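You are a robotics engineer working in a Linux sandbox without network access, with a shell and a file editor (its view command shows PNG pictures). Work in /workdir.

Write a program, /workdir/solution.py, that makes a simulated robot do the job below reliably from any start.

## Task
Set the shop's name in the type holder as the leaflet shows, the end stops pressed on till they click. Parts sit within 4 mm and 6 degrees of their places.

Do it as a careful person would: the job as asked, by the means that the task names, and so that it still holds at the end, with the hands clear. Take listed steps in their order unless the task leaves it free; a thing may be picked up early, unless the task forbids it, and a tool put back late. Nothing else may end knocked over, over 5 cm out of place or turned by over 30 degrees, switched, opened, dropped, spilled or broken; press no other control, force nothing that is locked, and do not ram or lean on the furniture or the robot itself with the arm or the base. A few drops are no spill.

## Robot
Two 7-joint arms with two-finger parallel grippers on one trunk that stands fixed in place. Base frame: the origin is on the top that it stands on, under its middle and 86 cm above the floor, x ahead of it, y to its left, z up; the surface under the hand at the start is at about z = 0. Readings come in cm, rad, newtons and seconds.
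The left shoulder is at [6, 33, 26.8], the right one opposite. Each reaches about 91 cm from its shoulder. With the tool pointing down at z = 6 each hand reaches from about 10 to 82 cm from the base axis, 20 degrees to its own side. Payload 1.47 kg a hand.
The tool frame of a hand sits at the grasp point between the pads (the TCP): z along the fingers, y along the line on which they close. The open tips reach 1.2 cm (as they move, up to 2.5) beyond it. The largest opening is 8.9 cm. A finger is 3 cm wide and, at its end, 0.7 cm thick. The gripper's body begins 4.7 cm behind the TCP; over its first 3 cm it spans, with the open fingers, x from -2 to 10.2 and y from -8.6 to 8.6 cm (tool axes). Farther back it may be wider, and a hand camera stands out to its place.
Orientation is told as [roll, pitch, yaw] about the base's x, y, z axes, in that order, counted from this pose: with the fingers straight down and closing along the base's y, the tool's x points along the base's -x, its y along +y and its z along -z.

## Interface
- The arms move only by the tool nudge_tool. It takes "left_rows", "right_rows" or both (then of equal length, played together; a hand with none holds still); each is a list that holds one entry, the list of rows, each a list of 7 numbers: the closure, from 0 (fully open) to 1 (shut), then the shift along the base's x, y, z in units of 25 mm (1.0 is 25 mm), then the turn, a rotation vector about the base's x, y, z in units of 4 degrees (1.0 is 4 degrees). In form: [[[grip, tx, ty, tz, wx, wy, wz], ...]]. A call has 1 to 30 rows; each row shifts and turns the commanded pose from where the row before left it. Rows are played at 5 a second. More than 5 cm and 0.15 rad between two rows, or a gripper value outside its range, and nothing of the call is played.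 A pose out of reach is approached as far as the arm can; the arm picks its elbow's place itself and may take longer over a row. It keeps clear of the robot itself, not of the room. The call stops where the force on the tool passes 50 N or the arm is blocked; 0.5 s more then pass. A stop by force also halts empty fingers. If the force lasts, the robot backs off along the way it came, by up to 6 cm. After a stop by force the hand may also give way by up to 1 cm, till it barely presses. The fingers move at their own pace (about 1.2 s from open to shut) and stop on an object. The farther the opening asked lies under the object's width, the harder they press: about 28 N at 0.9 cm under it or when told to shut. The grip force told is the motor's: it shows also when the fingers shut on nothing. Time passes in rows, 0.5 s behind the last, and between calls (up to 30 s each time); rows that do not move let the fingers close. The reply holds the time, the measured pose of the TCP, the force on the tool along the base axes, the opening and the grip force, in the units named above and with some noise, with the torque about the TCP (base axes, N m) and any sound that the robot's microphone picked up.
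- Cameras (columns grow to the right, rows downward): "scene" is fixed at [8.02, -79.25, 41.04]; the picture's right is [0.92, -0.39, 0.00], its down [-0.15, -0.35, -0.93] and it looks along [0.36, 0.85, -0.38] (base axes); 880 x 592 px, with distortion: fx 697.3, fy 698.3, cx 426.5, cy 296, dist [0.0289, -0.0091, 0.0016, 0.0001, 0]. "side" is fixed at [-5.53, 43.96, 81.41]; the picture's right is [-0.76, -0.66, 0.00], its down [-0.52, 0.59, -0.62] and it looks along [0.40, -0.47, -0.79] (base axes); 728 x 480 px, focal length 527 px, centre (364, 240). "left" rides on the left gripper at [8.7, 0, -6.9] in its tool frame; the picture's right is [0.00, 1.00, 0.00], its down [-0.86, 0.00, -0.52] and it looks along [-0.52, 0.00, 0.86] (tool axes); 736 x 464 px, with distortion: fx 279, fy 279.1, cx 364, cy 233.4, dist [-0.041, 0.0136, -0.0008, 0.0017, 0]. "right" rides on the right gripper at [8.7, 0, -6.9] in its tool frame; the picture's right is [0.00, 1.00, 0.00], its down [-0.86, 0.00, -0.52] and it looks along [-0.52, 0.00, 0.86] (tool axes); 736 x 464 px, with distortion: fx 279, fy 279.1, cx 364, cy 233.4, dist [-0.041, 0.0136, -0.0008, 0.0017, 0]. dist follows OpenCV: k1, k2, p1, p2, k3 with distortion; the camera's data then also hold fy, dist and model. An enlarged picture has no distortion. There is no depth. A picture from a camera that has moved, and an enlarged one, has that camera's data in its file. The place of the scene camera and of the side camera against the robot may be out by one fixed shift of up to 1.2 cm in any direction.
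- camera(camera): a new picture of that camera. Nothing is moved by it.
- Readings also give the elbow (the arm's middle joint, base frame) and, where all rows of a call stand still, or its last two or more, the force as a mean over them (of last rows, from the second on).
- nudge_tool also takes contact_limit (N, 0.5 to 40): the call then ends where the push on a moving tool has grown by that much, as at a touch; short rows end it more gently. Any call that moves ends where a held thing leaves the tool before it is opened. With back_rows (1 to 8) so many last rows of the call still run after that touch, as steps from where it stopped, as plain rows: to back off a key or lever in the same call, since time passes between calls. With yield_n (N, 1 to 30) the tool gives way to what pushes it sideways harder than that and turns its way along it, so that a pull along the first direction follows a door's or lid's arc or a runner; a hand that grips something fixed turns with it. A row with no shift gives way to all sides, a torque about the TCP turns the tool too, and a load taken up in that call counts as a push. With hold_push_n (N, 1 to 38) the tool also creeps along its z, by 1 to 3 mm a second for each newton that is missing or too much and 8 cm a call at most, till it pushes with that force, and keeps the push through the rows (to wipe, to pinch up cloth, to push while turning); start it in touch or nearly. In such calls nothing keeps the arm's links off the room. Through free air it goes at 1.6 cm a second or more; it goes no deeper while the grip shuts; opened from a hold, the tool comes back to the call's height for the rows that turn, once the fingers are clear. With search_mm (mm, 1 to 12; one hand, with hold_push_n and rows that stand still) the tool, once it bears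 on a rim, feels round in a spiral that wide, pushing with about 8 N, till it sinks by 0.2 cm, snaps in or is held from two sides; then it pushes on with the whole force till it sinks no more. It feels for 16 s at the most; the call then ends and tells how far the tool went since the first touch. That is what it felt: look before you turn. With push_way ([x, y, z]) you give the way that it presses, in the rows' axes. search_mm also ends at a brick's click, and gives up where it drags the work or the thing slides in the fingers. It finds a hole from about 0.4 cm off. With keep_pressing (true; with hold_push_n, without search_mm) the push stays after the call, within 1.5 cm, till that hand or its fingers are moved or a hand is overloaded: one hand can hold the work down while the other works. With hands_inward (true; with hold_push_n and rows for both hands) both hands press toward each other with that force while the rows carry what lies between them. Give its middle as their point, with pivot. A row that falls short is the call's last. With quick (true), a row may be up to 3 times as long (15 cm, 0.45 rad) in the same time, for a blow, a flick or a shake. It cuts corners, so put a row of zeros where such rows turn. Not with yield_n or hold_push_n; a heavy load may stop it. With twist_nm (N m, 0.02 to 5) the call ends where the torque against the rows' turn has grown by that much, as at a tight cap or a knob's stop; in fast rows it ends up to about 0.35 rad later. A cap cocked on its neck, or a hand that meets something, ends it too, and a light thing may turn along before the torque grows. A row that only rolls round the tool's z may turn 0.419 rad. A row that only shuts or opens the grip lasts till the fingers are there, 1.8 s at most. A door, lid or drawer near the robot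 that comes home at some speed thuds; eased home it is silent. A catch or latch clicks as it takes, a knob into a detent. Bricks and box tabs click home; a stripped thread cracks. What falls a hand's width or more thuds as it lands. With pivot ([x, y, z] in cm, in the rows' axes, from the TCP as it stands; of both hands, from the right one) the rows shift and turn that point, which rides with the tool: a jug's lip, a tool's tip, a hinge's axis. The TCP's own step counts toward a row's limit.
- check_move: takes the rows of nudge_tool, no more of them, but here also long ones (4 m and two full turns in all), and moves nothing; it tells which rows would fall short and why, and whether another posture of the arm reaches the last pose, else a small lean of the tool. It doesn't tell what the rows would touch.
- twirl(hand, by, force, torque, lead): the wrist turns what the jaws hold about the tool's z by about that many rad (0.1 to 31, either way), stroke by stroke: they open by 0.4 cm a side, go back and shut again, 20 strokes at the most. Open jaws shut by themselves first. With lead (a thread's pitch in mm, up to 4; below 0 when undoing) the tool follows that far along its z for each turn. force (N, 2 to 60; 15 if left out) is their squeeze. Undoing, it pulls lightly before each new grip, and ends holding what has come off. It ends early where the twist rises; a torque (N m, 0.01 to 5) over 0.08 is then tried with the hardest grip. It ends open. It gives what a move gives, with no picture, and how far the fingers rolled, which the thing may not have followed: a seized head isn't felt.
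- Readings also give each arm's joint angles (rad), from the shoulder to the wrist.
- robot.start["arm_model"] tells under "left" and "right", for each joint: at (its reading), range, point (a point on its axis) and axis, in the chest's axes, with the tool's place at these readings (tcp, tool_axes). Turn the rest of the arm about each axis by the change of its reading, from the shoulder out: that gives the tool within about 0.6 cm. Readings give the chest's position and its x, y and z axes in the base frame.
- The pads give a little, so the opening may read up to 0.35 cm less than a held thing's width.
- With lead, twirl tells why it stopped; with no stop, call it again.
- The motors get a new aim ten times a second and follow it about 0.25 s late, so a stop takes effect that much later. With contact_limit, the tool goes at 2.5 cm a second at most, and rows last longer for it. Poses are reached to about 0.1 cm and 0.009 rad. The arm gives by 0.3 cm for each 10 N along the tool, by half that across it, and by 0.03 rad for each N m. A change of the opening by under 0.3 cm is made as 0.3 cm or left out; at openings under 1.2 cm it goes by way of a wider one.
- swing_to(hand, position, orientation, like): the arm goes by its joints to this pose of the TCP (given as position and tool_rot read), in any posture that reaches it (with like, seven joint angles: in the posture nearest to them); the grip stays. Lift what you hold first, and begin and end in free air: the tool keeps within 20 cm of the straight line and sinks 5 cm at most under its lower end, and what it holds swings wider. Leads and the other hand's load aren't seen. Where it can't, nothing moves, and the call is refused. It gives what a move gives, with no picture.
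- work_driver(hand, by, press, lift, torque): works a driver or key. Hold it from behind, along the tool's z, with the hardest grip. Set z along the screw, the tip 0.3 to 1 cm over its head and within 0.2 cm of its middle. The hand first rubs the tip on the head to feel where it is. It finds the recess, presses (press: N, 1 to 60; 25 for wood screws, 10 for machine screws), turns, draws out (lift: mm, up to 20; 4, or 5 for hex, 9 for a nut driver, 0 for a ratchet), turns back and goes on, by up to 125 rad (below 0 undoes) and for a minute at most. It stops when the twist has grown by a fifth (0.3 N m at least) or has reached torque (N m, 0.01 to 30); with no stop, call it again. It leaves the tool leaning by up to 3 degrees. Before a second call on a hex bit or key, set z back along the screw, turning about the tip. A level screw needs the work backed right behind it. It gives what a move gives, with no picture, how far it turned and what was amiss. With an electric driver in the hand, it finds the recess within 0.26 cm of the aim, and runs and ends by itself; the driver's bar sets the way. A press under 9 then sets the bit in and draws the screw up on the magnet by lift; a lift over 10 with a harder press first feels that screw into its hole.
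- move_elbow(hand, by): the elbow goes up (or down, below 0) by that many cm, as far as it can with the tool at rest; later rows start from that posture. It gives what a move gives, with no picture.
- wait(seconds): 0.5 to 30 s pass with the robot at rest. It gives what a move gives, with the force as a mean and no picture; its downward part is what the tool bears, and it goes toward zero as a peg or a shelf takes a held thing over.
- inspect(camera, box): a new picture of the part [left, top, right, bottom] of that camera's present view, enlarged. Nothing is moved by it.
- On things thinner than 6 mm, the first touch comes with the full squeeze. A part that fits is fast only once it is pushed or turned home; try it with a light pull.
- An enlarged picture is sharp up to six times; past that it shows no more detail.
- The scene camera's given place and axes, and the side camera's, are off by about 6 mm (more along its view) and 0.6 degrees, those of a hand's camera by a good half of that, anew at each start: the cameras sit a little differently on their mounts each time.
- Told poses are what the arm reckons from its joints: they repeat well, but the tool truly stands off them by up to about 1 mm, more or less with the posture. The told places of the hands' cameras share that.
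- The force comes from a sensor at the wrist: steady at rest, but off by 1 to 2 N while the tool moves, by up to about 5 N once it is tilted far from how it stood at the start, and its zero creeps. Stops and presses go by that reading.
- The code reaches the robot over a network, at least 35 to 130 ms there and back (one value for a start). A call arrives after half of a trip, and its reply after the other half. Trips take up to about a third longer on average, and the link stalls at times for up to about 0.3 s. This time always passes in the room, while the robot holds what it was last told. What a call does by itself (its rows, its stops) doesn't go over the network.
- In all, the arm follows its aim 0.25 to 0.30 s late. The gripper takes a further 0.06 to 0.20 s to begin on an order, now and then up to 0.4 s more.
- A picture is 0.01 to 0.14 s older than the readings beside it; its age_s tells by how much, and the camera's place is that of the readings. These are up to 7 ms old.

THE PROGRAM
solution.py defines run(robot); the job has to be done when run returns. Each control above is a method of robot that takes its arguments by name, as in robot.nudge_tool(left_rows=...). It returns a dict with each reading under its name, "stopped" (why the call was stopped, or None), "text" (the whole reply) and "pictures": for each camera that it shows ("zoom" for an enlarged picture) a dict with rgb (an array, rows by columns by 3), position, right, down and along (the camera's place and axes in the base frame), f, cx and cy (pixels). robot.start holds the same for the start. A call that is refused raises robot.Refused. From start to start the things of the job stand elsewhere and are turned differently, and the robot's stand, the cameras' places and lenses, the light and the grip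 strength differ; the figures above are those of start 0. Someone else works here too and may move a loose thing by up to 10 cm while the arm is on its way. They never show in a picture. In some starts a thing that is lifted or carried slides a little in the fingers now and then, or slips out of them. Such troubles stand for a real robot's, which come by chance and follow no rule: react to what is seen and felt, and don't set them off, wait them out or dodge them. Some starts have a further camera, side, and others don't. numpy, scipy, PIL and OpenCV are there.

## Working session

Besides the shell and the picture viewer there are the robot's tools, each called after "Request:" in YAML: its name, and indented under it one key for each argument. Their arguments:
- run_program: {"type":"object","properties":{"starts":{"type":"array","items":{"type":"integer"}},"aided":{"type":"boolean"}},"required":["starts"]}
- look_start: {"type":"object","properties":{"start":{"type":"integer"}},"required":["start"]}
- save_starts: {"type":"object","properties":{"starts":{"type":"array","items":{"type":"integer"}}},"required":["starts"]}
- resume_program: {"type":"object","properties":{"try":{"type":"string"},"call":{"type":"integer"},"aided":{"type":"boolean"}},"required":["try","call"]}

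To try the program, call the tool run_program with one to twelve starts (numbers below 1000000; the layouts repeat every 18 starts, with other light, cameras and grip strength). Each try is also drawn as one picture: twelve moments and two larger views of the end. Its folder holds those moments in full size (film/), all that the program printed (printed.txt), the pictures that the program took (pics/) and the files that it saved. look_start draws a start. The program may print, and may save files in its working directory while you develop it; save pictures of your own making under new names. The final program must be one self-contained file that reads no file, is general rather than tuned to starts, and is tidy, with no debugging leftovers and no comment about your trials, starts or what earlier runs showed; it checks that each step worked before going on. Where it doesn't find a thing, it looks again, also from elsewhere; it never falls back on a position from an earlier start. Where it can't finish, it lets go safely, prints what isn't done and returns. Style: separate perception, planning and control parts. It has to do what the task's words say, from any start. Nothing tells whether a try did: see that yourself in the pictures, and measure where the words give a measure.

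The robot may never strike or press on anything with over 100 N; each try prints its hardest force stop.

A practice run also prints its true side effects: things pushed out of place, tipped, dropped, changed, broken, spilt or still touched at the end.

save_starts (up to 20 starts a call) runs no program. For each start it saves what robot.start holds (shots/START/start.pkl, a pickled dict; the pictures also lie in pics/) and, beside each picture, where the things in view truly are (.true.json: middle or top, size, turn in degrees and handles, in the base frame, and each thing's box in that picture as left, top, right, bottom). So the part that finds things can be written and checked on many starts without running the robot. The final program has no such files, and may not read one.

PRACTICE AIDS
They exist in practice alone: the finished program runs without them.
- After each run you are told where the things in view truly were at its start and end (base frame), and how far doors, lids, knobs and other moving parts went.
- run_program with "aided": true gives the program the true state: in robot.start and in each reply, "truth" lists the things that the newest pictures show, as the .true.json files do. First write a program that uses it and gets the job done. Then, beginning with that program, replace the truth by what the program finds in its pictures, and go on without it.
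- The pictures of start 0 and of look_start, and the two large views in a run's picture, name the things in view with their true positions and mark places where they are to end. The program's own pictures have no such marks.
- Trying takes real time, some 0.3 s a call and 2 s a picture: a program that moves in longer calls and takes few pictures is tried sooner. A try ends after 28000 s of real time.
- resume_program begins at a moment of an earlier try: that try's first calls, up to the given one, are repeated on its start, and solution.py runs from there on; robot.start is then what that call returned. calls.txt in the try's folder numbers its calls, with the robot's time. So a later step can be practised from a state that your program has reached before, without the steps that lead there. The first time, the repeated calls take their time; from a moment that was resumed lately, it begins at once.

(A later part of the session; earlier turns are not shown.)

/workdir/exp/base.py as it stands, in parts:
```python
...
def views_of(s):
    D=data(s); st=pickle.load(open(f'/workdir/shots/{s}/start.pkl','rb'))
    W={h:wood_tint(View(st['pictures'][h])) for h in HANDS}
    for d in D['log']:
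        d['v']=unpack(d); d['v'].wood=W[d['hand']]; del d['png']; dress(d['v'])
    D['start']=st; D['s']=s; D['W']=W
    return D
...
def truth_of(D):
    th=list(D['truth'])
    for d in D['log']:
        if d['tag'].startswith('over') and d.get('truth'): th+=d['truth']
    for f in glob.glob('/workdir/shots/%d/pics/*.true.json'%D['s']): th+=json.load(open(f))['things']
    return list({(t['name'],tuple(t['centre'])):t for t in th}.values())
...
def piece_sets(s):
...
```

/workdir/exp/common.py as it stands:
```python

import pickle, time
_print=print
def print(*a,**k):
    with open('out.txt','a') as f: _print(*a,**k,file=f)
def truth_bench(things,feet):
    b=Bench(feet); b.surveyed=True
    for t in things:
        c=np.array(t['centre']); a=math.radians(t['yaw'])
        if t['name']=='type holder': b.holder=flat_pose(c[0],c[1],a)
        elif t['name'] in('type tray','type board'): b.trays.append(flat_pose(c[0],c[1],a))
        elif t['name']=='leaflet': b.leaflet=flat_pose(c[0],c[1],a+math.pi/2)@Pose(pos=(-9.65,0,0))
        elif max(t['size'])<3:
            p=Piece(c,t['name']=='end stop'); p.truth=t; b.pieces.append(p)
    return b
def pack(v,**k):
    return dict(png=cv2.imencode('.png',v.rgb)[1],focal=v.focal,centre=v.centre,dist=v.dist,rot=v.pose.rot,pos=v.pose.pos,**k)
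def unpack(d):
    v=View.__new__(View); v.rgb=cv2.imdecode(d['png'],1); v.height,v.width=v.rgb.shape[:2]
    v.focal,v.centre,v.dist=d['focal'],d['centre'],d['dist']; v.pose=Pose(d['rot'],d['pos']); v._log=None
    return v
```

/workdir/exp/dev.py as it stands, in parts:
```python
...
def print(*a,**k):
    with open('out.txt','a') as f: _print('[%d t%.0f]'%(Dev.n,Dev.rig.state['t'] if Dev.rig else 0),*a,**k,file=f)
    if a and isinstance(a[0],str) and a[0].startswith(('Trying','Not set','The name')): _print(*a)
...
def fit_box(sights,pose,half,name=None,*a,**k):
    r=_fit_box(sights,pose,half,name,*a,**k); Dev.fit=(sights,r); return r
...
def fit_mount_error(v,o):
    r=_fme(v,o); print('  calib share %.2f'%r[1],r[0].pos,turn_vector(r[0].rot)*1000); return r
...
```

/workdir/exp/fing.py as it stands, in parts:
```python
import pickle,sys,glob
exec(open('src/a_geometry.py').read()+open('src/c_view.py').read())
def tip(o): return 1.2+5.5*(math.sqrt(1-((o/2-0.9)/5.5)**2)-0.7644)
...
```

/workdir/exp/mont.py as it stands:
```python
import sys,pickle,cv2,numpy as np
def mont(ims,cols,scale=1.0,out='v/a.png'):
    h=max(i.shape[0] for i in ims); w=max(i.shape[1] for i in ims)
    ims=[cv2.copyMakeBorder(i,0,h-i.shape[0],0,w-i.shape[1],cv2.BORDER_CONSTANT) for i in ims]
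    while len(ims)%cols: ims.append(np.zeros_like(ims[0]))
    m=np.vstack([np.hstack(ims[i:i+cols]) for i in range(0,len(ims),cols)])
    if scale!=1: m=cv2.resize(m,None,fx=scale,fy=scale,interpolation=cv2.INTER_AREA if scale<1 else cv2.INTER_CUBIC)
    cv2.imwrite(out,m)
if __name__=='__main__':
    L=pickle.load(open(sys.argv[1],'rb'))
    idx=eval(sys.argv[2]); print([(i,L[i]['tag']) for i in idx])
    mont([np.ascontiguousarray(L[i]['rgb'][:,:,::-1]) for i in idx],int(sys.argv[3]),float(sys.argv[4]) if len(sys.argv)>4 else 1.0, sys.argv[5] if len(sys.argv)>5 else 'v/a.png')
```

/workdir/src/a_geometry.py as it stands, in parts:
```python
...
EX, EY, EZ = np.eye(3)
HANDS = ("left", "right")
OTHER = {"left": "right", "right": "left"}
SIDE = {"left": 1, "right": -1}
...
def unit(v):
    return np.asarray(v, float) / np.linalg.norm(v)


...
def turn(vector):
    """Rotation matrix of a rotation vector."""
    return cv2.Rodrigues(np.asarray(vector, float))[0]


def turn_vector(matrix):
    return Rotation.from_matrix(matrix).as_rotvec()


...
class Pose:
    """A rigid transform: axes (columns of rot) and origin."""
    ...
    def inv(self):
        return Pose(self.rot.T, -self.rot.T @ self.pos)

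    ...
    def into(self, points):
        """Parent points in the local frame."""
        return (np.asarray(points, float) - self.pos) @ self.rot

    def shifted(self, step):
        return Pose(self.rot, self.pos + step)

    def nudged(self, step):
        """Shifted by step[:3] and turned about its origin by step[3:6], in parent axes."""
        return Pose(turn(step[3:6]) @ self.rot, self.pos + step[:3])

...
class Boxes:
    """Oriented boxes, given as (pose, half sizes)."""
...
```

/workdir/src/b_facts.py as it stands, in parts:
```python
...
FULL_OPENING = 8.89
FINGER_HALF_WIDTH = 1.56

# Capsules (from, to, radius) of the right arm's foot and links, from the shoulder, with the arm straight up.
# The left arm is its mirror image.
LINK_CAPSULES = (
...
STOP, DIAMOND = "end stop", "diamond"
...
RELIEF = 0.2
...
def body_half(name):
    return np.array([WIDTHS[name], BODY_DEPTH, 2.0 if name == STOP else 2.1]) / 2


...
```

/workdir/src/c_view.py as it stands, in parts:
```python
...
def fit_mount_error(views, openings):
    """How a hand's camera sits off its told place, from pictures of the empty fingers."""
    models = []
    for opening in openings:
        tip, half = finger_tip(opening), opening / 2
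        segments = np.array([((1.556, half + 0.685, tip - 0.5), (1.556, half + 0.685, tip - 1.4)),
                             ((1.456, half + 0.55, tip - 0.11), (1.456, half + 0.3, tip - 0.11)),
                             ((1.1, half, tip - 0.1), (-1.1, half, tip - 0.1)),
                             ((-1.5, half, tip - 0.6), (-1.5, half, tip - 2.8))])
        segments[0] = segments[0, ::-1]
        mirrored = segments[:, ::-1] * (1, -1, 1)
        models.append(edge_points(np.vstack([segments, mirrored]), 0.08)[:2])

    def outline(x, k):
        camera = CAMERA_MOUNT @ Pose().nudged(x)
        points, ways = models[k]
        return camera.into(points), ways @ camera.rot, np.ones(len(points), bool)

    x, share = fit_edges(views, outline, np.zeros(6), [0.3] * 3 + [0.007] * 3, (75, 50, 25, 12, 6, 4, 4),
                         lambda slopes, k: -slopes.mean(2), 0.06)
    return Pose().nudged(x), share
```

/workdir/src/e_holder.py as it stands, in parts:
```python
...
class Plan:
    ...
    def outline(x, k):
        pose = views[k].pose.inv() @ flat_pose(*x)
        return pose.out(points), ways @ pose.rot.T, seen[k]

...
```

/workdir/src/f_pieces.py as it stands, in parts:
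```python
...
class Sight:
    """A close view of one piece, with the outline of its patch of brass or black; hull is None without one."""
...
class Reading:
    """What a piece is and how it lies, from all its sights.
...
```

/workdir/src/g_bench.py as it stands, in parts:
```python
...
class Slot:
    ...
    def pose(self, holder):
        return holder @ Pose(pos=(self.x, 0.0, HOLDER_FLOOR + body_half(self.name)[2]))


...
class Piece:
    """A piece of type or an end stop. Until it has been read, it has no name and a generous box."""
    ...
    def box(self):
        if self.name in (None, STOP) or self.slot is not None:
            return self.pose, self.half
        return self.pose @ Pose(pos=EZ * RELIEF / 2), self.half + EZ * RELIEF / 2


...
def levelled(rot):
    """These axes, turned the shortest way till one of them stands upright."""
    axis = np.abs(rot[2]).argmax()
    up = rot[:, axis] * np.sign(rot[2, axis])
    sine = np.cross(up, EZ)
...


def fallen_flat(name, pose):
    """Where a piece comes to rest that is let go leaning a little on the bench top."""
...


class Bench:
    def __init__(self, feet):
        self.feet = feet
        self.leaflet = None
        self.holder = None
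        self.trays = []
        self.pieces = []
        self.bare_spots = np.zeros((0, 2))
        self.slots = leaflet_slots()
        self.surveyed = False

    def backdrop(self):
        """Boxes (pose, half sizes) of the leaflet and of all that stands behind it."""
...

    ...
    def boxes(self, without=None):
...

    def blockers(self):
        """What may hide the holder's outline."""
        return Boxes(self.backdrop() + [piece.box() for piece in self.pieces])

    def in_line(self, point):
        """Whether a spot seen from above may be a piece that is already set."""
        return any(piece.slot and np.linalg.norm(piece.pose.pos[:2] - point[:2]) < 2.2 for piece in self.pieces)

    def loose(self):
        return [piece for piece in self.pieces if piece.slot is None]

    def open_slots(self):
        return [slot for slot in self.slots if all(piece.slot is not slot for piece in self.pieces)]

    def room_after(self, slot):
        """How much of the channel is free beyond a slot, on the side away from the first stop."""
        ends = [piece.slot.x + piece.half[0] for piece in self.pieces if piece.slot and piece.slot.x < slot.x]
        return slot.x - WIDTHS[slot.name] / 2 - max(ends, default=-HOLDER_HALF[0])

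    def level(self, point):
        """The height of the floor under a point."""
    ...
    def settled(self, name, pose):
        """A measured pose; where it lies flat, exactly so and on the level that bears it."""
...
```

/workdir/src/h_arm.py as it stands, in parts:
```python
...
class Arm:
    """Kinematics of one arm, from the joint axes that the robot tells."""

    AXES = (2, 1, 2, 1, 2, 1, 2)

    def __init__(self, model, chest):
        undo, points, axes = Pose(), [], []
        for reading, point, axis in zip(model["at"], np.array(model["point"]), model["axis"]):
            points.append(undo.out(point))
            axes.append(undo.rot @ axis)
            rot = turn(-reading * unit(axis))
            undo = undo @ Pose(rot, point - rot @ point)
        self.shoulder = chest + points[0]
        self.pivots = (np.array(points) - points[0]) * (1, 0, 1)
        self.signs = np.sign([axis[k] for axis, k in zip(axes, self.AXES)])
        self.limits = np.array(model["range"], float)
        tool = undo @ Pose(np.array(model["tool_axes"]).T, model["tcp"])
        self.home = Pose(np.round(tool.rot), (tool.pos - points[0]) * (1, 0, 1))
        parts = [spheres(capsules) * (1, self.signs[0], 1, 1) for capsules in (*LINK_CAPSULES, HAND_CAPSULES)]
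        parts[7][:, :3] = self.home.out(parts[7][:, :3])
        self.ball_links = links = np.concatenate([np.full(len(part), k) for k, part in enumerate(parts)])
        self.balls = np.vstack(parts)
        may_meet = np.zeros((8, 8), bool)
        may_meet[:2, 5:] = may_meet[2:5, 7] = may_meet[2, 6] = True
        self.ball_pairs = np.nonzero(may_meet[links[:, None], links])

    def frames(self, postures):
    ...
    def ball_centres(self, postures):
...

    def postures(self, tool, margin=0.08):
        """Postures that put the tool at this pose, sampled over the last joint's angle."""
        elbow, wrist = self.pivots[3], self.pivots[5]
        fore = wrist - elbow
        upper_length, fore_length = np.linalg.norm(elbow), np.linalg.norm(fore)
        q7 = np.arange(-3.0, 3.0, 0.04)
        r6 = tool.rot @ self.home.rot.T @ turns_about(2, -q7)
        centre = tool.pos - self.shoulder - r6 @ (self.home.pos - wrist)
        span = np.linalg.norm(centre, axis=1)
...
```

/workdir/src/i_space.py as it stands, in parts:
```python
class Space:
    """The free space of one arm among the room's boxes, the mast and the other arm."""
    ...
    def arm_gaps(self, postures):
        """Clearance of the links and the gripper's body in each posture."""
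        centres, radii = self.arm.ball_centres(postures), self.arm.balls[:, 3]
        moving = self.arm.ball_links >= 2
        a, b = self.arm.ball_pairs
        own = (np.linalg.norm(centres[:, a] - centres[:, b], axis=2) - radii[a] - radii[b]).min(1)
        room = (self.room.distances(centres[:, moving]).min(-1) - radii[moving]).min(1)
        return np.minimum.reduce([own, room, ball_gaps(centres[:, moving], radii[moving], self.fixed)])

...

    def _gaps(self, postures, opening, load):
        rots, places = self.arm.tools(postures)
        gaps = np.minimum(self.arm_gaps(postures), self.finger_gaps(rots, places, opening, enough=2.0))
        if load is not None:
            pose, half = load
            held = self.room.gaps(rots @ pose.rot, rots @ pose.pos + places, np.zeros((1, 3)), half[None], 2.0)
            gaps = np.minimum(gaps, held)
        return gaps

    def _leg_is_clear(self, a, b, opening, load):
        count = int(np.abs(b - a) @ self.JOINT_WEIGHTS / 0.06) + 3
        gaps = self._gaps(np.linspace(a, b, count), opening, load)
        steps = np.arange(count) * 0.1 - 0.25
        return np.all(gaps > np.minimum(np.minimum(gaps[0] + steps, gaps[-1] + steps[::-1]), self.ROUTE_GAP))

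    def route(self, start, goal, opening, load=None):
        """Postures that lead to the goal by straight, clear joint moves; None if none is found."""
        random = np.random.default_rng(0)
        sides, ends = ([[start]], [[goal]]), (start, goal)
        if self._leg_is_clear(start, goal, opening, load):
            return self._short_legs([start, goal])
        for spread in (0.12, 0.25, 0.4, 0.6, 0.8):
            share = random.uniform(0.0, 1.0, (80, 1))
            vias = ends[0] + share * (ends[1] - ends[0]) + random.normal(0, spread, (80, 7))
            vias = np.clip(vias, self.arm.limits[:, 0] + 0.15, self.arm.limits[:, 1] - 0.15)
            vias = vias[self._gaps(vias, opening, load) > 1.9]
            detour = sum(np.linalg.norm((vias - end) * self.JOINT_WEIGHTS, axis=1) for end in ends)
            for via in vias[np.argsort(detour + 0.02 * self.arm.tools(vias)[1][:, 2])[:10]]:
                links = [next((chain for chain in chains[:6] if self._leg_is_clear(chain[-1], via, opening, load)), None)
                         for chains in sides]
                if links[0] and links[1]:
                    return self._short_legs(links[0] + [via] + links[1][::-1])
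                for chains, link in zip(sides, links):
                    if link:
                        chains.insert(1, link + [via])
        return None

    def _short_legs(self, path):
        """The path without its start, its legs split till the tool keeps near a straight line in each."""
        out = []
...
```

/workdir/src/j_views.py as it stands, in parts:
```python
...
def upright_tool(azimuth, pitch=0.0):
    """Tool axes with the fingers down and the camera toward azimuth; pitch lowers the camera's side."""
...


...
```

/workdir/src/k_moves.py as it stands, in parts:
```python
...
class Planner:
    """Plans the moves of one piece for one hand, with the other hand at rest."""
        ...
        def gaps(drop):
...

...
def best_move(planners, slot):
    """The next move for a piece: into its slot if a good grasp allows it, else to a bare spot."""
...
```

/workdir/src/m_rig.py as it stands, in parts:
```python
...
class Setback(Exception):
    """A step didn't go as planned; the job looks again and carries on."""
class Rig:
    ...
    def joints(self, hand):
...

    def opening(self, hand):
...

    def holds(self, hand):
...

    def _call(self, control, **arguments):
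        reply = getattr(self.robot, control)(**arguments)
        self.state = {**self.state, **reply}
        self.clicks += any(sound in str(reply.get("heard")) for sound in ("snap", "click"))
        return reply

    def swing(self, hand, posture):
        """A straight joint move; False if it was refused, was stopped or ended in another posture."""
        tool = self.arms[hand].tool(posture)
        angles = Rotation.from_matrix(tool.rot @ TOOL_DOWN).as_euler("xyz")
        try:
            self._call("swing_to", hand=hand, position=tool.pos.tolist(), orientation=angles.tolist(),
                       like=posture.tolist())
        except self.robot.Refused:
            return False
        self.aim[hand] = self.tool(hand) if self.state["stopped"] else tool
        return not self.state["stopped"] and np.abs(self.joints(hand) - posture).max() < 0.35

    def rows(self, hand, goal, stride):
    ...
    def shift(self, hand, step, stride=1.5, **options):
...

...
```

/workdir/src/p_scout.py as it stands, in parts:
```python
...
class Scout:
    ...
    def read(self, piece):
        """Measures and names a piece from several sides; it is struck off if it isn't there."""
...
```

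```bash
cd /workdir && cat exp/t_read.py; grep -n "def unpack" -A14 exp/common.py; grep -n "def pack" -A10 exp/common.py; grep -n "calib" exp/e6.py; cat exp/t_plan.py; grep -h CALIB runs/013*/out.txt
```

```text
exec(open('exp/base.py').read())
rng=np.random.default_rng(0); R=[]; ims=[]
NV=int(sys.argv[1])
for s in (eval(sys.argv[2]) if len(sys.argv)>2 else range(12)):
    for t,V,bl in piece_sets(s):
        c=np.array(t['centre']); dark=t['name']=='end stop'; c0=c+rng.normal(0,.25,3)
        t0=time.time(); S=[Sight(v,c0,dark,bl) for v in V[:NV]]; S=[x for x in S if x.hull is not None]
        r=Reading(S,c0,dark); pose=r.pose
        name={'end stop':STOP,'diamond type':DIAMOND}.get(t['name']) or t['name'][7].upper()
        e=pose.out(EZ*(0 if dark else .1))-c; dt=np.degrees(np.arccos(pose.rot[2,2]))-t['tilt']
        m=180 if name in SAME_UPSIDE_DOWN else 360
        dy=(np.degrees(heading(pose))-t['yaw']+m/2)%m-m/2 if abs(pose.rot[2,0])<.7 else 0
        R.append((s,c[1]>0,r.share,r.margin,r.sure,*e,dt,dy,time.time()-t0))
        bad=r.name!=name or abs(dt)>3 or abs(dy)>4 or r.share<.6
        if bad and (r.sure or NV>2) or (not r.sure and NV>2):
            print(s,name,'->',r.name,'sure',r.sure,'sh %.2f mg %.1f dt %.1f dy %.1f'%(r.share,r.margin,dt,dy),e,t['tilt'])
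            if bad and r.sure:
              for x in S[:3]:
                im=bgr(x.view); im=(255*(im/255.)**.7).astype(np.uint8); cv2.polylines(im,[x.hull.astype(np.int32)],True,(255,255,0),1); ims.append(drawbox(im,x.view,pose,body_half(r.name))[62:402,198:538])
A=np.array(R,float); print('share margin sure ex ey ez dt dy time'); print(np.percentile(A[:,2:],[2,10,50,90,98],axis=0)); print('sure',A[:,4].mean())
if NV>2: print(np.array([np.r_[s,h,A[(A[:,0]==s)&(A[:,1]==h),5:8].mean(0),A[(A[:,0]==s)&(A[:,1]==h),5:8].std(0)] for s in np.unique(A[:,0]) for h in(0,1)]).reshape(-1,16).round(2))
if ims: mont(ims[:24],6,.7)
18:def unpack(d):
19-    v=View.__new__(View); v.rgb=cv2.imdecode(d['png'],1); v.height,v.width=v.rgb.shape[:2]
20-    v.focal,v.centre,v.dist=d['focal'],d['centre'],d['dist']; v.pose=Pose(d['rot'],d['pos']); v._log=None
21-    return v
16:def pack(v,**k):
17-    return dict(png=cv2.imencode('.png',v.rgb)[1],focal=v.focal,centre=v.centre,dist=v.dist,rot=v.pose.rot,pos=v.pose.pos,**k)
18-def unpack(d):
19-    v=View.__new__(View); v.rgb=cv2.imdecode(d['png'],1); v.height,v.width=v.rgb.shape[:2]
20-    v.focal,v.centre,v.dist=d['focal'],d['centre'],d['dist']; v.pose=Pose(d['rot'],d['pos']); v._log=None
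21-    return v
26:        rig.mount_error[h],sh=fit_mount_error(V,O); print('calib',h,rig.mount_error[h].pos.round(2),round(sh,2))
27:        for v,o in zip(V,O): log.append(pack(v,tag='calib',hand=h,opening=o))
exec(open('exp/base.py').read())
import os
def make_bench(s):
    fn=f'/workdir/v/bench{s}.pkl'
    if os.path.exists(fn): return pickle.load(open(fn,'rb'))
    D=views_of(s); st=D['start']
    arms={h:Arm(st['arm_model'][h],np.array(st['chest position'])) for h in HANDS}
    b=truth_bench(truth_of(D),[arms[h].shoulder for h in HANDS]); b.pieces=[]
    for t,V,bl in piece_sets(s):
        c=np.array(t['centre']); dark=t['name']=='end stop'
        S=[x for x in (Sight(v,c,dark,bl) for v in V) if x.hull is not None]
        r=Reading(S,c,dark); p=Piece(c,dark); p.name=r.name; p.pose=b.settled(r.name,r.pose); p.sure=True; b.pieces.append(p)
    b.bare_spots=np.array([(x,y) for x in range(12,50,2) for y in range(-54,55,2)],float)
    pickle.dump((b,arms),open(fn,'wb')); return b,arms
def simulate(b,arms,verbose=True):
    rest={}
    for h in HANDS:
        rest[h]=Space(arms[h],b.boxes(),arms[OTHER[h]],np.zeros(7)).postures(Pose(upright_tool(math.pi),(33,52*SIDE[h],24)),np.array([1.2,-.3,-.6,2.2,-.2,1.2,0]))[0][0]
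    def planners(p): return [Planner(h,Space(arms[h],b.boxes(p),arms[OTHER[h]],rest[OTHER[h]]),rest[h],b,p) for h in sorted(HANDS,key=lambda h:-SIDE[h]*p.pose.pos[1])]
    n=0; fails=0
    while b.open_slots():
        slot=b.open_slots()[0]; t0=time.time()
        p=max((p for p in b.loose() if p.name==slot.name),key=lambda p:(p.moves,p.pose.rot[2,2])); P=planners(p)
        m,ex=None,9
        if p.face_up:
            for pl in P:
                m2,e2=pl.insertion(slot)
                if e2<ex: m,ex=m2,e2
                if ex<2.5: break
        if m is None or (ex>3.5 and p.moves<2):
            m=next((m2 for k in range(3) for pl in P if (m2:=pl.staging(p.pose,k))),m)
        if m is None or p.moves>4:
            print('   FAIL',p.name,p.pose.pos,p.pose.rot[2]); fails+=1; p.slot=slot; p.pose=slot.pose(b.holder); continue
        a,c=p.pose@m.grasp.pose,m.target@m.grasp.pose
        sp=P[0].space if P[0].hand==m.hand else P[1].space
        r=sp.route(m.pick_posture,m.put_posture,2.1,(m.grasp.pose.inv(),p.half))
        if verbose or r is None: print('  %-8s %-5s up%s -> %s ax%d op%.1f cost %.1f ex %.1f tilt %2.0f/%2.0f camup %.1f/%.1f legs %s  %.1fs'%(p.name,m.hand,p.pose.rot[2].round(1),'slot' if m.slot else (m.target.pos.round(0),m.target.rot[2].round(0)),m.grasp.axis,m.grasp.opening,m.grasp.cost,ex,np.degrees(np.arccos(-a.rot[2,2])),np.degrees(np.arccos(min(1,-c.rot[2,2]))),a.rot[2,0],c.rot[2,0],r and len(r),time.time()-t0),m.target.into(c.out(EZ*2.49)).round(2) if m.slot else '')
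        p.pose=m.target; p.slot=m.slot; p.moves+=1; n+=1
    return n,fails
if __name__=='__main__':
  for s in eval(sys.argv[1]):
    b,arms=make_bench(s); t0=time.time(); print(s,simulate(b,arms,len(sys.argv)>2),round(time.time()-t0))
[8 t18] CALIB left [ 0.15 -0.17 -0.24] [-7.03 -1.56  0.52]
[15 t27] CALIB right [ 0.23 -0.02  0.38] [-4.94 -0.98  2.78]
[8 t20] CALIB left [-0.12  0.04  0.85] [-9.22  1.64 -1.44]
[15 t28] CALIB right [ 0.12 -0.04  0.09] [ 2.59 -6.23 -2.45]
```

```bash
cd /workdir && cat > exp/t_bias.py <<'E'
exec(open('exp/base.py').read())
out=[]
for s in eval(sys.argv[1]):
    D=views_of(s); T=truth_bench(truth_of(D),[]); cal={}
    for h in HANDS:
        ds=[d for d in D['log'] if d['tag']=='calib' and d['hand']==h][-3:]
        cal[h]=fit_mount_error([d['v'] for d in ds],[d['opening'] for d in ds])
    for k in sorted({d['k'] for d in D['log'] if d['tag']=='piece'}):
        ds=[d for d in D['log'] if d['tag']=='piece' and d['k']==k]; t=ds[0]['truth']; c=np.array(t['centre'])
        if t['name']=='end stop' or t['tilt']>1 or len({d['hand'] for d in ds})>1: continue
        me=min(T.pieces,key=lambda p:np.linalg.norm(p.pose.pos-c))
        for p in T.pieces: p.name=STOP
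        bl=Boxes(T.boxes(me)[1:]); S=[x for x in (Sight(d['v'],c,False,bl) for d in ds[:3]) if x.hull is not None]
        r=Reading(S,c,False)
        # shifts only: where the single-view fits put the piece at its true height
        true=Pose(levelled(r.pose.rot),np.r_[r.pose.pos[:2],round(c[2]-1.15)+1.05])
        one=[fit_box([x],true,body_half(r.name),r.name,.25,shift_spread=.01,freedom=(1,1,.001,.01,.01,.01))[0].pos for x in S]
        A=np.eye(3)*1e-6; b=true.pos*1e-6
        for x,p in zip(S,one):
            u=unit(p-x.view.pose.pos); M=np.eye(3)-np.outer(u,u); A+=M; b+=M@p
        free=[fit_box([x],true,body_half(r.name),r.name,.3,shift_spread=.01,freedom=(1,1,1,.01,.01,.01))[0].pos for x in S]
        sc=np.mean([np.linalg.norm(p-x.view.pose.pos)/np.linalg.norm(true.pos-x.view.pose.pos) for x,p in zip(S,free)])
        out.append((s,ds[0]['hand']=='left',r.pose.pos[2]-true.pos[2],np.linalg.solve(A,b)[2]-true.pos[2],100*(sc-1),*cal[ds[0]['hand']][0].pos,*turn_vector(cal[ds[0]['hand']][0].rot)*1000))
A=np.array(out); np.set_printoptions(precision=2)
G=np.array([np.r_[s,h,m.sum(),A[m,2:].mean(0),A[m,2].std()] for s in np.unique(A[:,0]) for h in(0,1) if (m:=(A[:,0]==s)&(A[:,1]==h)).any()])
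print('s h n | zfit ztri scale% | calib pos, rot | sd'); print(G); print(G.mean(0)); print(G.std(0)); print(np.corrcoef(G[:,3:12].T)[0])
E
python3 exp/t_bias.py "range(12)"
```

```text
s h n | zfit ztri scale% | calib pos, rot | sd
[[ 0.    0.    2.    0.21  0.21  0.43  0.24 -0.02  0.4  -5.03 -1.55  2.94  0.  ]
 [ 0.    1.    2.    0.18  0.19 -0.53  0.15 -0.17 -0.24 -6.99 -2.08  0.47  0.01]
 [ 1.    0.    3.    0.14  0.21 -0.27  0.13 -0.01  0.11  6.08 -6.72 -2.34  0.02]
 [ 1.    1.    3.    0.09  0.15 -0.19 -0.12  0.05  0.87 -7.84  2.   -1.54  0.03]
 [ 2.    0.    2.    0.04  0.15  0.32 -0.08 -0.27 -0.82 -0.77  1.9   1.22  0.04]
 [ 2.    1.    5.    0.08  0.13  0.14  0.22  0.31  0.39  0.3   0.48 -3.24  0.05]
 [ 3.    0.    2.    0.22  0.27 -0.54 -0.27  0.06 -0.31 -7.31 -0.56  5.07  0.02]
 [ 3.    1.    3.    0.07  0.09 -0.04 -0.03 -0.25 -0.34 -3.32 -1.31 -5.36  0.02]
 [ 4.    0.    1.    0.14  0.31  0.15 -0.26  0.26 -0.25  2.64 -3.35  6.25  0.  ]
 [ 4.    1.    3.    0.07  0.12  0.31  0.4   0.17 -0.39  2.6   0.54 -7.45  0.04]
 [ 5.    0.    3.    0.25  0.21 -0.05 -0.12 -0.25  0.26 -2.74 -6.3  -1.7   0.14]
 [ 5.    1.    1.    0.16  0.23 -0.2   0.09  0.26  0.38 -3.66 -4.57  2.88  0.  ]
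 [ 6.    0.    1.    0.16  0.18 -0.32  0.57  0.18  0.04 -6.17  5.06 -0.86  0.  ]
 [ 6.    1.    5.    0.08  0.15 -0.02  0.2   0.24  0.7  -3.44 -3.7  -1.52  0.05]
 [ 7.    0.    3.    0.3   0.21 -0.91  0.04  0.38  0.03 -4.36  3.73  4.3   0.13]
 [ 7.    1.    3.    0.11  0.15 -0.22  0.01 -0.01  0.26 -3.09  5.32  4.21  0.02]
 [ 8.    0.    2.    0.14  0.2   0.87  0.22  0.05  0.16 -5.74  0.95 -7.25  0.02]
 [ 8.    1.    1.    0.05  0.07 -0.14  0.18 -0.22 -0.23  2.15  5.82  1.35  0.  ]
 [ 9.    0.    2.    0.13  0.2  -0.13 -0.31 -0.3   0.34 -5.64 -1.01 -0.04  0.06]
 [ 9.    1.    4.    0.08  0.1  -0.12  0.27 -0.11  0.13 -2.22  3.28 -1.42  0.03]
 [10.    0.    4.    0.15  0.23 -0.11 -0.21  0.24  0.85 -5.99 -4.16  8.3   0.09]
 [10.    1.    1.    0.13  0.19 -0.06  0.36  0.14  0.65 -3.38 -2.73  4.35  0.  ]
 [11.    0.    4.    0.06  0.01 -0.33 -0.06  0.23 -0.11  2.97  0.85  0.8   0.05]
 [11.    1.    3.    0.13  0.18 -0.64 -0.36  0.15  0.49  0.03  9.23  0.58  0.02]]
[ 5.5   0.5   2.62  0.13  0.17 -0.11  0.05  0.05  0.14 -2.54  0.05  0.42  0.03]
[3.45 0.5  1.18 0.06 0.06 0.36 0.24 0.2  0.42 3.69 3.94 3.92 0.04]
[ 1.    0.68 -0.38 -0.13  0.18  0.15 -0.4  -0.21  0.38]
```

```bash
cd /workdir && python3 - <<'E'
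def sub(p,a,b,n=1):
    s=open(p).read(); assert s.count(a)>=1,(p,a); open(p,'w').write(s.replace(a,b) if n==0 else s.replace(a,b,n))
sub('src/h_arm.py',"""        may_meet = np.zeros((8, 8), bool)
        may_meet[:2, 5:] = may_meet[2:5, 7] = may_meet[2, 6] = True
        self.ball_pairs = np.nonzero(may_meet[links[:, None], links])
""","""        margins = np.zeros((8, 8))
        margins[:2, 5:], margins[2, 5:], margins[3:5, 7] = 0.8, self.SHOULDER_MARGINS, 0.1
        a, b = np.nonzero(margins[links[:, None], links])
        self.ball_pairs = a, b, self.balls[a, 3] + self.balls[b, 3] + margins[links[a], links[b]]
""")
sub('src/h_arm.py',"""    AXES = (2, 1, 2, 1, 2, 1, 2)
""","""    AXES = (2, 1, 2, 1, 2, 1, 2)
    # The room that the forearm, the wrist and the gripper must leave to the upper arm.
    SHOULDER_MARGINS = (2.4, 0.7, 1.3)
""")
sub('src/h_arm.py',"""    def postures(self, tool, margin=0.08):""","""    def alike(self, a, b):
        \"\"\"Whether the links beyond the shoulder stand much the same in two postures.\"\"\"
        first, second = self.ball_centres(np.array([a, b]))[:, self.ball_links > 2]
        return np.linalg.norm(first - second, axis=1).max() < 5.0

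    def postures(self, tool, margin=0.08):""")
sub('src/i_space.py',"""        a, b = self.arm.ball_pairs
        own = (np.linalg.norm(centres[:, a] - centres[:, b], axis=2) - radii[a] - radii[b]).min(1)
""","""        a, b, apart = self.arm.ball_pairs
        own = (np.linalg.norm(centres[:, a] - centres[:, b], axis=2) - apart).min(1)
""")
sub('src/i_space.py',"""    def route(self, start, goal, opening, load=None):
        \"\"\"Postures that lead to the goal by straight, clear joint moves; None if none is found.\"\"\"
        random = np.random.default_rng(0)
        sides, ends = ([[start]], [[goal]]), (start, goal)
        if self._leg_is_clear(start, goal, opening, load):
""","""    def route(self, start, goal, opening, load=None, attempt=0):
        \"\"\"Postures that lead to the goal by straight, clear joint moves, others at each attempt; None without any.\"\"\"
        random = np.random.default_rng(attempt)
        sides, ends = ([[start]], [[goal]]), (start, goal)
        if attempt < 2 and self._leg_is_clear(start, goal, opening, load):
""")
sub('src/c_view.py',"""    return Pose().nudged(x), share
""","""    return Pose().nudged(x) @ Pose(turn(EX * FINGER_FIT_BIAS)), share
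""")
sub('src/b_facts.py',"""FINGER_HALF_WIDTH = 1.56
""","""FINGER_HALF_WIDTH = 1.56
# The pitch that a camera's place lacks when it is fitted to the plain outline of the fingers.
FINGER_FIT_BIAS = 0.005
""")
E
grep -h "op [0-9.]* 2[0-9]\." runs/013_start*/out.txt | grep -B0 "nudge" | awk '{for(i=1;i<=NF;i++) if($i=="op") print $(i+1)}' | sort | uniq -c
rm -f v/bench*.pkl; cat > exp/t_plan.py <<'E'
exec(open('exp/base.py').read())
import os
def make_bench(s):
    fn=f'/workdir/v/bench{s}.pkl'
    st=pickle.load(open(f'/workdir/shots/{s}/start.pkl','rb'))
    arms={h:Arm(st['arm_model'][h],np.array(st['chest position'])) for h in HANDS}
    if not os.path.exists(fn):
        D=views_of(s); b=truth_bench(truth_of(D),[arms[h].shoulder for h in HANDS]); P=[]
        for t,V,bl in piece_sets(s):
            c=np.array(t['centre']); dark=t['name']=='end stop'
            S=[x for x in (Sight(v,c,dark,bl) for v in V) if x.hull is not None]
            r=Reading(S,c,dark); p=b.settled(r.name,r.pose.shifted(-.15*EZ)); P.append((r.name,p.rot,p.pos))
        pickle.dump((P,[(p.rot,p.pos) for p in(b.leaflet,b.holder,*b.trays)]),open(fn,'wb'))
    P,F=pickle.load(open(fn,'rb')); b=Bench([arms[h].shoulder for h in HANDS]); b.surveyed=True
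    b.leaflet,b.holder,*b.trays=[Pose(*f) for f in F]
    for n,r,c in P:
        p=Piece(c,n==STOP); p.name=n; p.pose=Pose(r,c); p.sure=True; b.pieces.append(p)
    b.bare_spots=np.array([(x,y) for x in range(12,50,2) for y in range(-54,55,2)],float)
    return b,arms
def simulate(b,arms,verbose=True):
    rest={}
    for h in HANDS:
        rest[h]=Space(arms[h],b.boxes(),arms[OTHER[h]],np.zeros(7)).postures(Pose(upright_tool(math.pi),(33,52*SIDE[h],24)),np.array([1.2,-.3,-.6,2.2,-.2,1.2,0]))[0][0]
    def planners(p): return [Planner(h,Space(arms[h],b.boxes(p),arms[OTHER[h]],rest[OTHER[h]]),rest[h],b,p) for h in sorted(HANDS,key=lambda h:-SIDE[h]*p.pose.pos[1])]
    n=0; fails=0; worst=0
    while b.open_slots():
        slot=b.open_slots()[0]; t0=time.time()
        p=max((p for p in b.loose() if p.name==slot.name),key=lambda p:(p.moves,p.pose.rot[2,2])); P=planners(p)
        m=best_move(P,slot)
        if m is None or p.moves>4:
            print('   FAIL',p.name,p.pose.pos,p.pose.rot[2]); fails+=1; p.slot=slot; p.pose=slot.pose(b.holder); continue
        a,c=p.pose@m.grasp.pose,m.target@m.grasp.pose
        sp=P[0].space if P[0].hand==m.hand else P[1].space
        r=sp.route(m.pick_posture,m.put_posture,2.1,(m.grasp.pose.inv(),p.half)); r0=sp.route(rest[m.hand],m.pick_posture,8.89)
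        if verbose or r is None or r0 is None or m.grasp.cost>7: print('  %-8s %-5s %s up%s -> %s ax%d op%.1f cost %.1f tilt %2.0f/%2.0f legs %s %s %.1fs'%(p.name,m.hand,p.pose.pos.round(0),p.pose.rot[2].round(1),'slot' if m.slot else (m.target.pos.round(0),m.target.rot[2].round(0)),m.grasp.axis,m.grasp.opening,m.grasp.cost,np.degrees(np.arccos(min(1,-a.rot[2,2]))),np.degrees(np.arccos(min(1,-c.rot[2,2]))),r0 and len(r0),r and len(r),time.time()-t0),m.target.into(c.out(EZ*2.49)).round(2) if m.slot else '')
        p.pose=m.target if m.slot else fallen_flat(p.name,m.target); p.slot=m.slot; p.moves+=1; n+=1
    return n,fails
if __name__=='__main__':
  for s in eval(sys.argv[1]):
    b,arms=make_bench(s); t0=time.time(); print(s,simulate(b,arms,len(sys.argv)>2),round(time.time()-t0),flush=True)
E
export OMP_NUM_THREADS=1 OPENBLAS_NUM_THREADS=1; (python3 exp/t_plan.py "range(0,12,2)" > v/p0.txt 2>&1 &) ; python3 exp/t_plan.py "range(1,12,2)"; sleep 20; cat v/p0.txt
```

```text
     18 0.0
      4 1.23
      8 1.68
      4 1.73
      4 1.99
    146 2.08
      1 2.11
      4 2.12
1 (20, 0) 70
3 (16, 0) 61
5 (18, 0) 52
7 (15, 0) 45
9 (17, 0) 41
11 (14, 0) 53
0 (18, 0) 48
2 (17, 0) 53
  end stop right [ 12. -26.   2.] up[0.5 0.  0.9] -> (array([34., -6.,  1.]), array([0., 0., 1.])) ax0 op3.2 cost 2.1 tilt 32/ 8 legs None 3 10.8s 
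4 (20, 0) 54
6 (19, 0) 50
8 (17, 0) 54
10 (19, 0) 53
```

```bash
cd /workdir
cat > src/n_travel.py <<'E'


class Travel:
    """Moves an arm through the free space, with the other one at rest."""

    # Routes keep above a piece's height everywhere, for a piece may lie where none was seen.
    LOW_AIR = (Pose(pos=(30, 0, 0)), (150, 150, 2.4))

    def __init__(self, rig, bench):
        self.rig, self.bench = rig, bench
        self.rest = {}

    def space(self, hand, without=None):
        other = OTHER[hand]
        return Space(self.rig.arms[hand], self.bench.boxes(without), self.rig.arms[other],
                     self.rest.get(other, self.rig.joints(other)))

    def go(self, hand, posture, piece=None, held=None):
        """Swings to a posture; held is the pose of the carried piece in the tool. Tells whether it got there."""
        other = OTHER[hand]
        if other in self.rest and not self.rig.stands_in(other, self.rest[other]):
            self.park(other)
        return self._follow_route(hand, posture, piece, held)

    def reach(self, hand, tool):
        options = self.space(hand).postures(tool, self.rig.joints(hand), 3)
        return any(self.go(hand, posture) for posture, _ in options)

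    def park(self, hand):
        """Brings an arm to its rest, out to its own side."""
        rig = self.rig
        for _ in range(4):
            if hand in self.rest:
                options = [self.rest[hand]]
            else:
                tool = Pose(upright_tool(math.pi), (33, 52 * SIDE[hand], 24))
                options = [posture for posture, _ in self.space(hand).postures(tool, rig.joints(hand), 3)]
            for posture in options:
                if self._follow_route(hand, posture):
                    self.rest[hand] = posture
                    return
            rig.shift(hand, 4 * EZ + 2 * EY * SIDE[hand], contact_limit=8)
        raise Setback(f"the {hand} arm found no way to its rest")

    def _follow_route(self, hand, posture, piece=None, held=None):
        rig, other = self.rig, OTHER[hand]
        space = Space(rig.arms[hand], [*self.bench.boxes(piece), self.LOW_AIR], rig.arms[other], rig.joints(other))
        for attempt in range(4):
            start = rig.joints(hand)
            path = space.route(start, posture, rig.opening(hand), piece and (held, piece.half + RELIEF), attempt)
            if path and all(self._swing(hand, leg, piece) for leg in path):
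                return True
            if np.abs(rig.joints(hand) - start).max() < 0.05:
                self._make_room(hand, space)
        return False

    def _swing(self, hand, posture, piece):
        stopped = self.rig.swing(hand, posture)
        if piece is not None and not self.rig.holds(hand):
            raise Setback(f"the {piece.name} slipped out on the way")
        if stopped:
            self.bench.in_doubt = True
            raise Setback(f"the {hand} arm met something")
        return self.rig.stands_in(hand, posture)

    def _make_room(self, hand, space):
        """Where the arm stands cramped, draws the hand up and away from its shoulder."""
        tool = self.rig.tool(hand)
        if space.gaps(self.rig.joints(hand)[None], self.rig.opening(hand))[0] < space.ROUTE_GAP:
            outward = unit((tool.pos - space.arm.shoulder) * (1, 1, 0))
            self.rig.shift(hand, 2.5 * EZ + 2.0 * outward * (tool.pos[0] < 35), contact_limit=6)
E
python3 - <<'E'
def sub(p,a,b,n=1):
    s=open(p).read(); assert s.count(a)>=1,(p,a); open(p,'w').write(s.replace(a,b) if n==0 else s.replace(a,b,n))
sub('src/i_space.py',"""    def _gaps(self, postures, opening, load):
""","""    def gaps(self, postures, opening, load=None):
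        \"\"\"Clearance of the whole arm and of its load (pose in the tool, half sizes) in each posture.\"\"\"
""")
sub('src/i_space.py',"self._gaps(","self.gaps(",0)
sub('src/m_rig.py','''        """A straight joint move; False if it was refused, was stopped or ended in another posture."""
''','''        """A straight joint move, if the robot takes it on; returns why it was stopped, if it was."""
''')
sub('src/m_rig.py','''            return False
        self.aim[hand] = self.tool(hand) if self.state["stopped"] else tool
        return not self.state["stopped"] and np.abs(self.joints(hand) - posture).max() < 0.35
''','''            return None
        self.aim[hand] = self.tool(hand) if self.state["stopped"] else tool
        return self.state["stopped"]
''')
sub('src/m_rig.py','''    def _call(self, control''','''    def stands_in(self, hand, posture):
        arm = self.arms[hand]
        return np.linalg.norm(arm.tool(posture).pos - self.tool(hand).pos) < 1.0 and arm.alike(self.joints(hand), posture)

    def _call(self, control''')

# bench
sub('src/g_bench.py','''        self.surveyed = False
''','''        self.surveyed = False
        self.in_doubt = True
''')
sub('src/g_bench.py','''    def blockers(self):
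        """What may hide the holder's outline."""
        return Boxes(self.backdrop() + [piece.box() for piece in self.pieces])

    def in_line(self, point):
        """Whether a spot seen from above may be a piece that is already set."""
        return any(piece.slot and np.linalg.norm(piece.pose.pos[:2] - point[:2]) < 2.2 for piece in self.pieces)

    def loose(self):
        return [piece for piece in self.pieces if piece.slot is None]
''','''    def blockers(self):
        """What may hide the holder's outline."""
        return Boxes(self.backdrop() + [piece.box() for piece in self.pieces])

    def loose(self):
        return [piece for piece in self.pieces if piece.slot is None]

    def placed(self):
        return [piece for piece in self.pieces if piece.slot is not None]

    def put_holder(self, pose):
        self.holder = pose
        for piece in self.placed():
            piece.pose = piece.slot.pose(pose)

    def strike_off(self, piece):
        """Forgets a piece that isn't where it was thought to be; the bench then has to be looked over."""
        self.pieces.remove(piece)
        self.in_doubt = self.in_doubt or piece.name is not None
''')
E
grep -n "in_line\|blockers" src/*.py | cut -c1-150
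```

```text
src/e_holder.py:12:    def __init__(self, views, x_range, y_range, blockers=None):
src/e_holder.py:20:            if blockers is not None:
src/e_holder.py:21:                shown &= ~blockers.hide(view.pose.pos, coarse)
src/e_holder.py:116:def fit_holder(views, guess, slack, blockers=None):
src/e_holder.py:120:    seen = [view.shows(placed) & (blockers is None or ~blockers.hide(view.pose.pos, placed)) for view in views]
src/f_pieces.py:30:    def __init__(self, view, place, dark, blockers):
src/f_pieces.py:31:        self.view, self.blockers = view, blockers
src/f_pieces.py:55:        return self.view.shows(points) & ~self.blockers.hide(self.view.pose.pos, points)
src/g_bench.py:112:    def blockers(self):
src/p_scout.py:55:        spots = [spot for spot in find_spots(plan) if not bench.in_line(spot[0])]
src/p_scout.py:87:                holder, share = fit_holder(views, rough, 0.5, bench.blockers())
src/p_scout.py:160:        holder, share = fit_holder([view], bench.holder, 0.2, bench.blockers())
```

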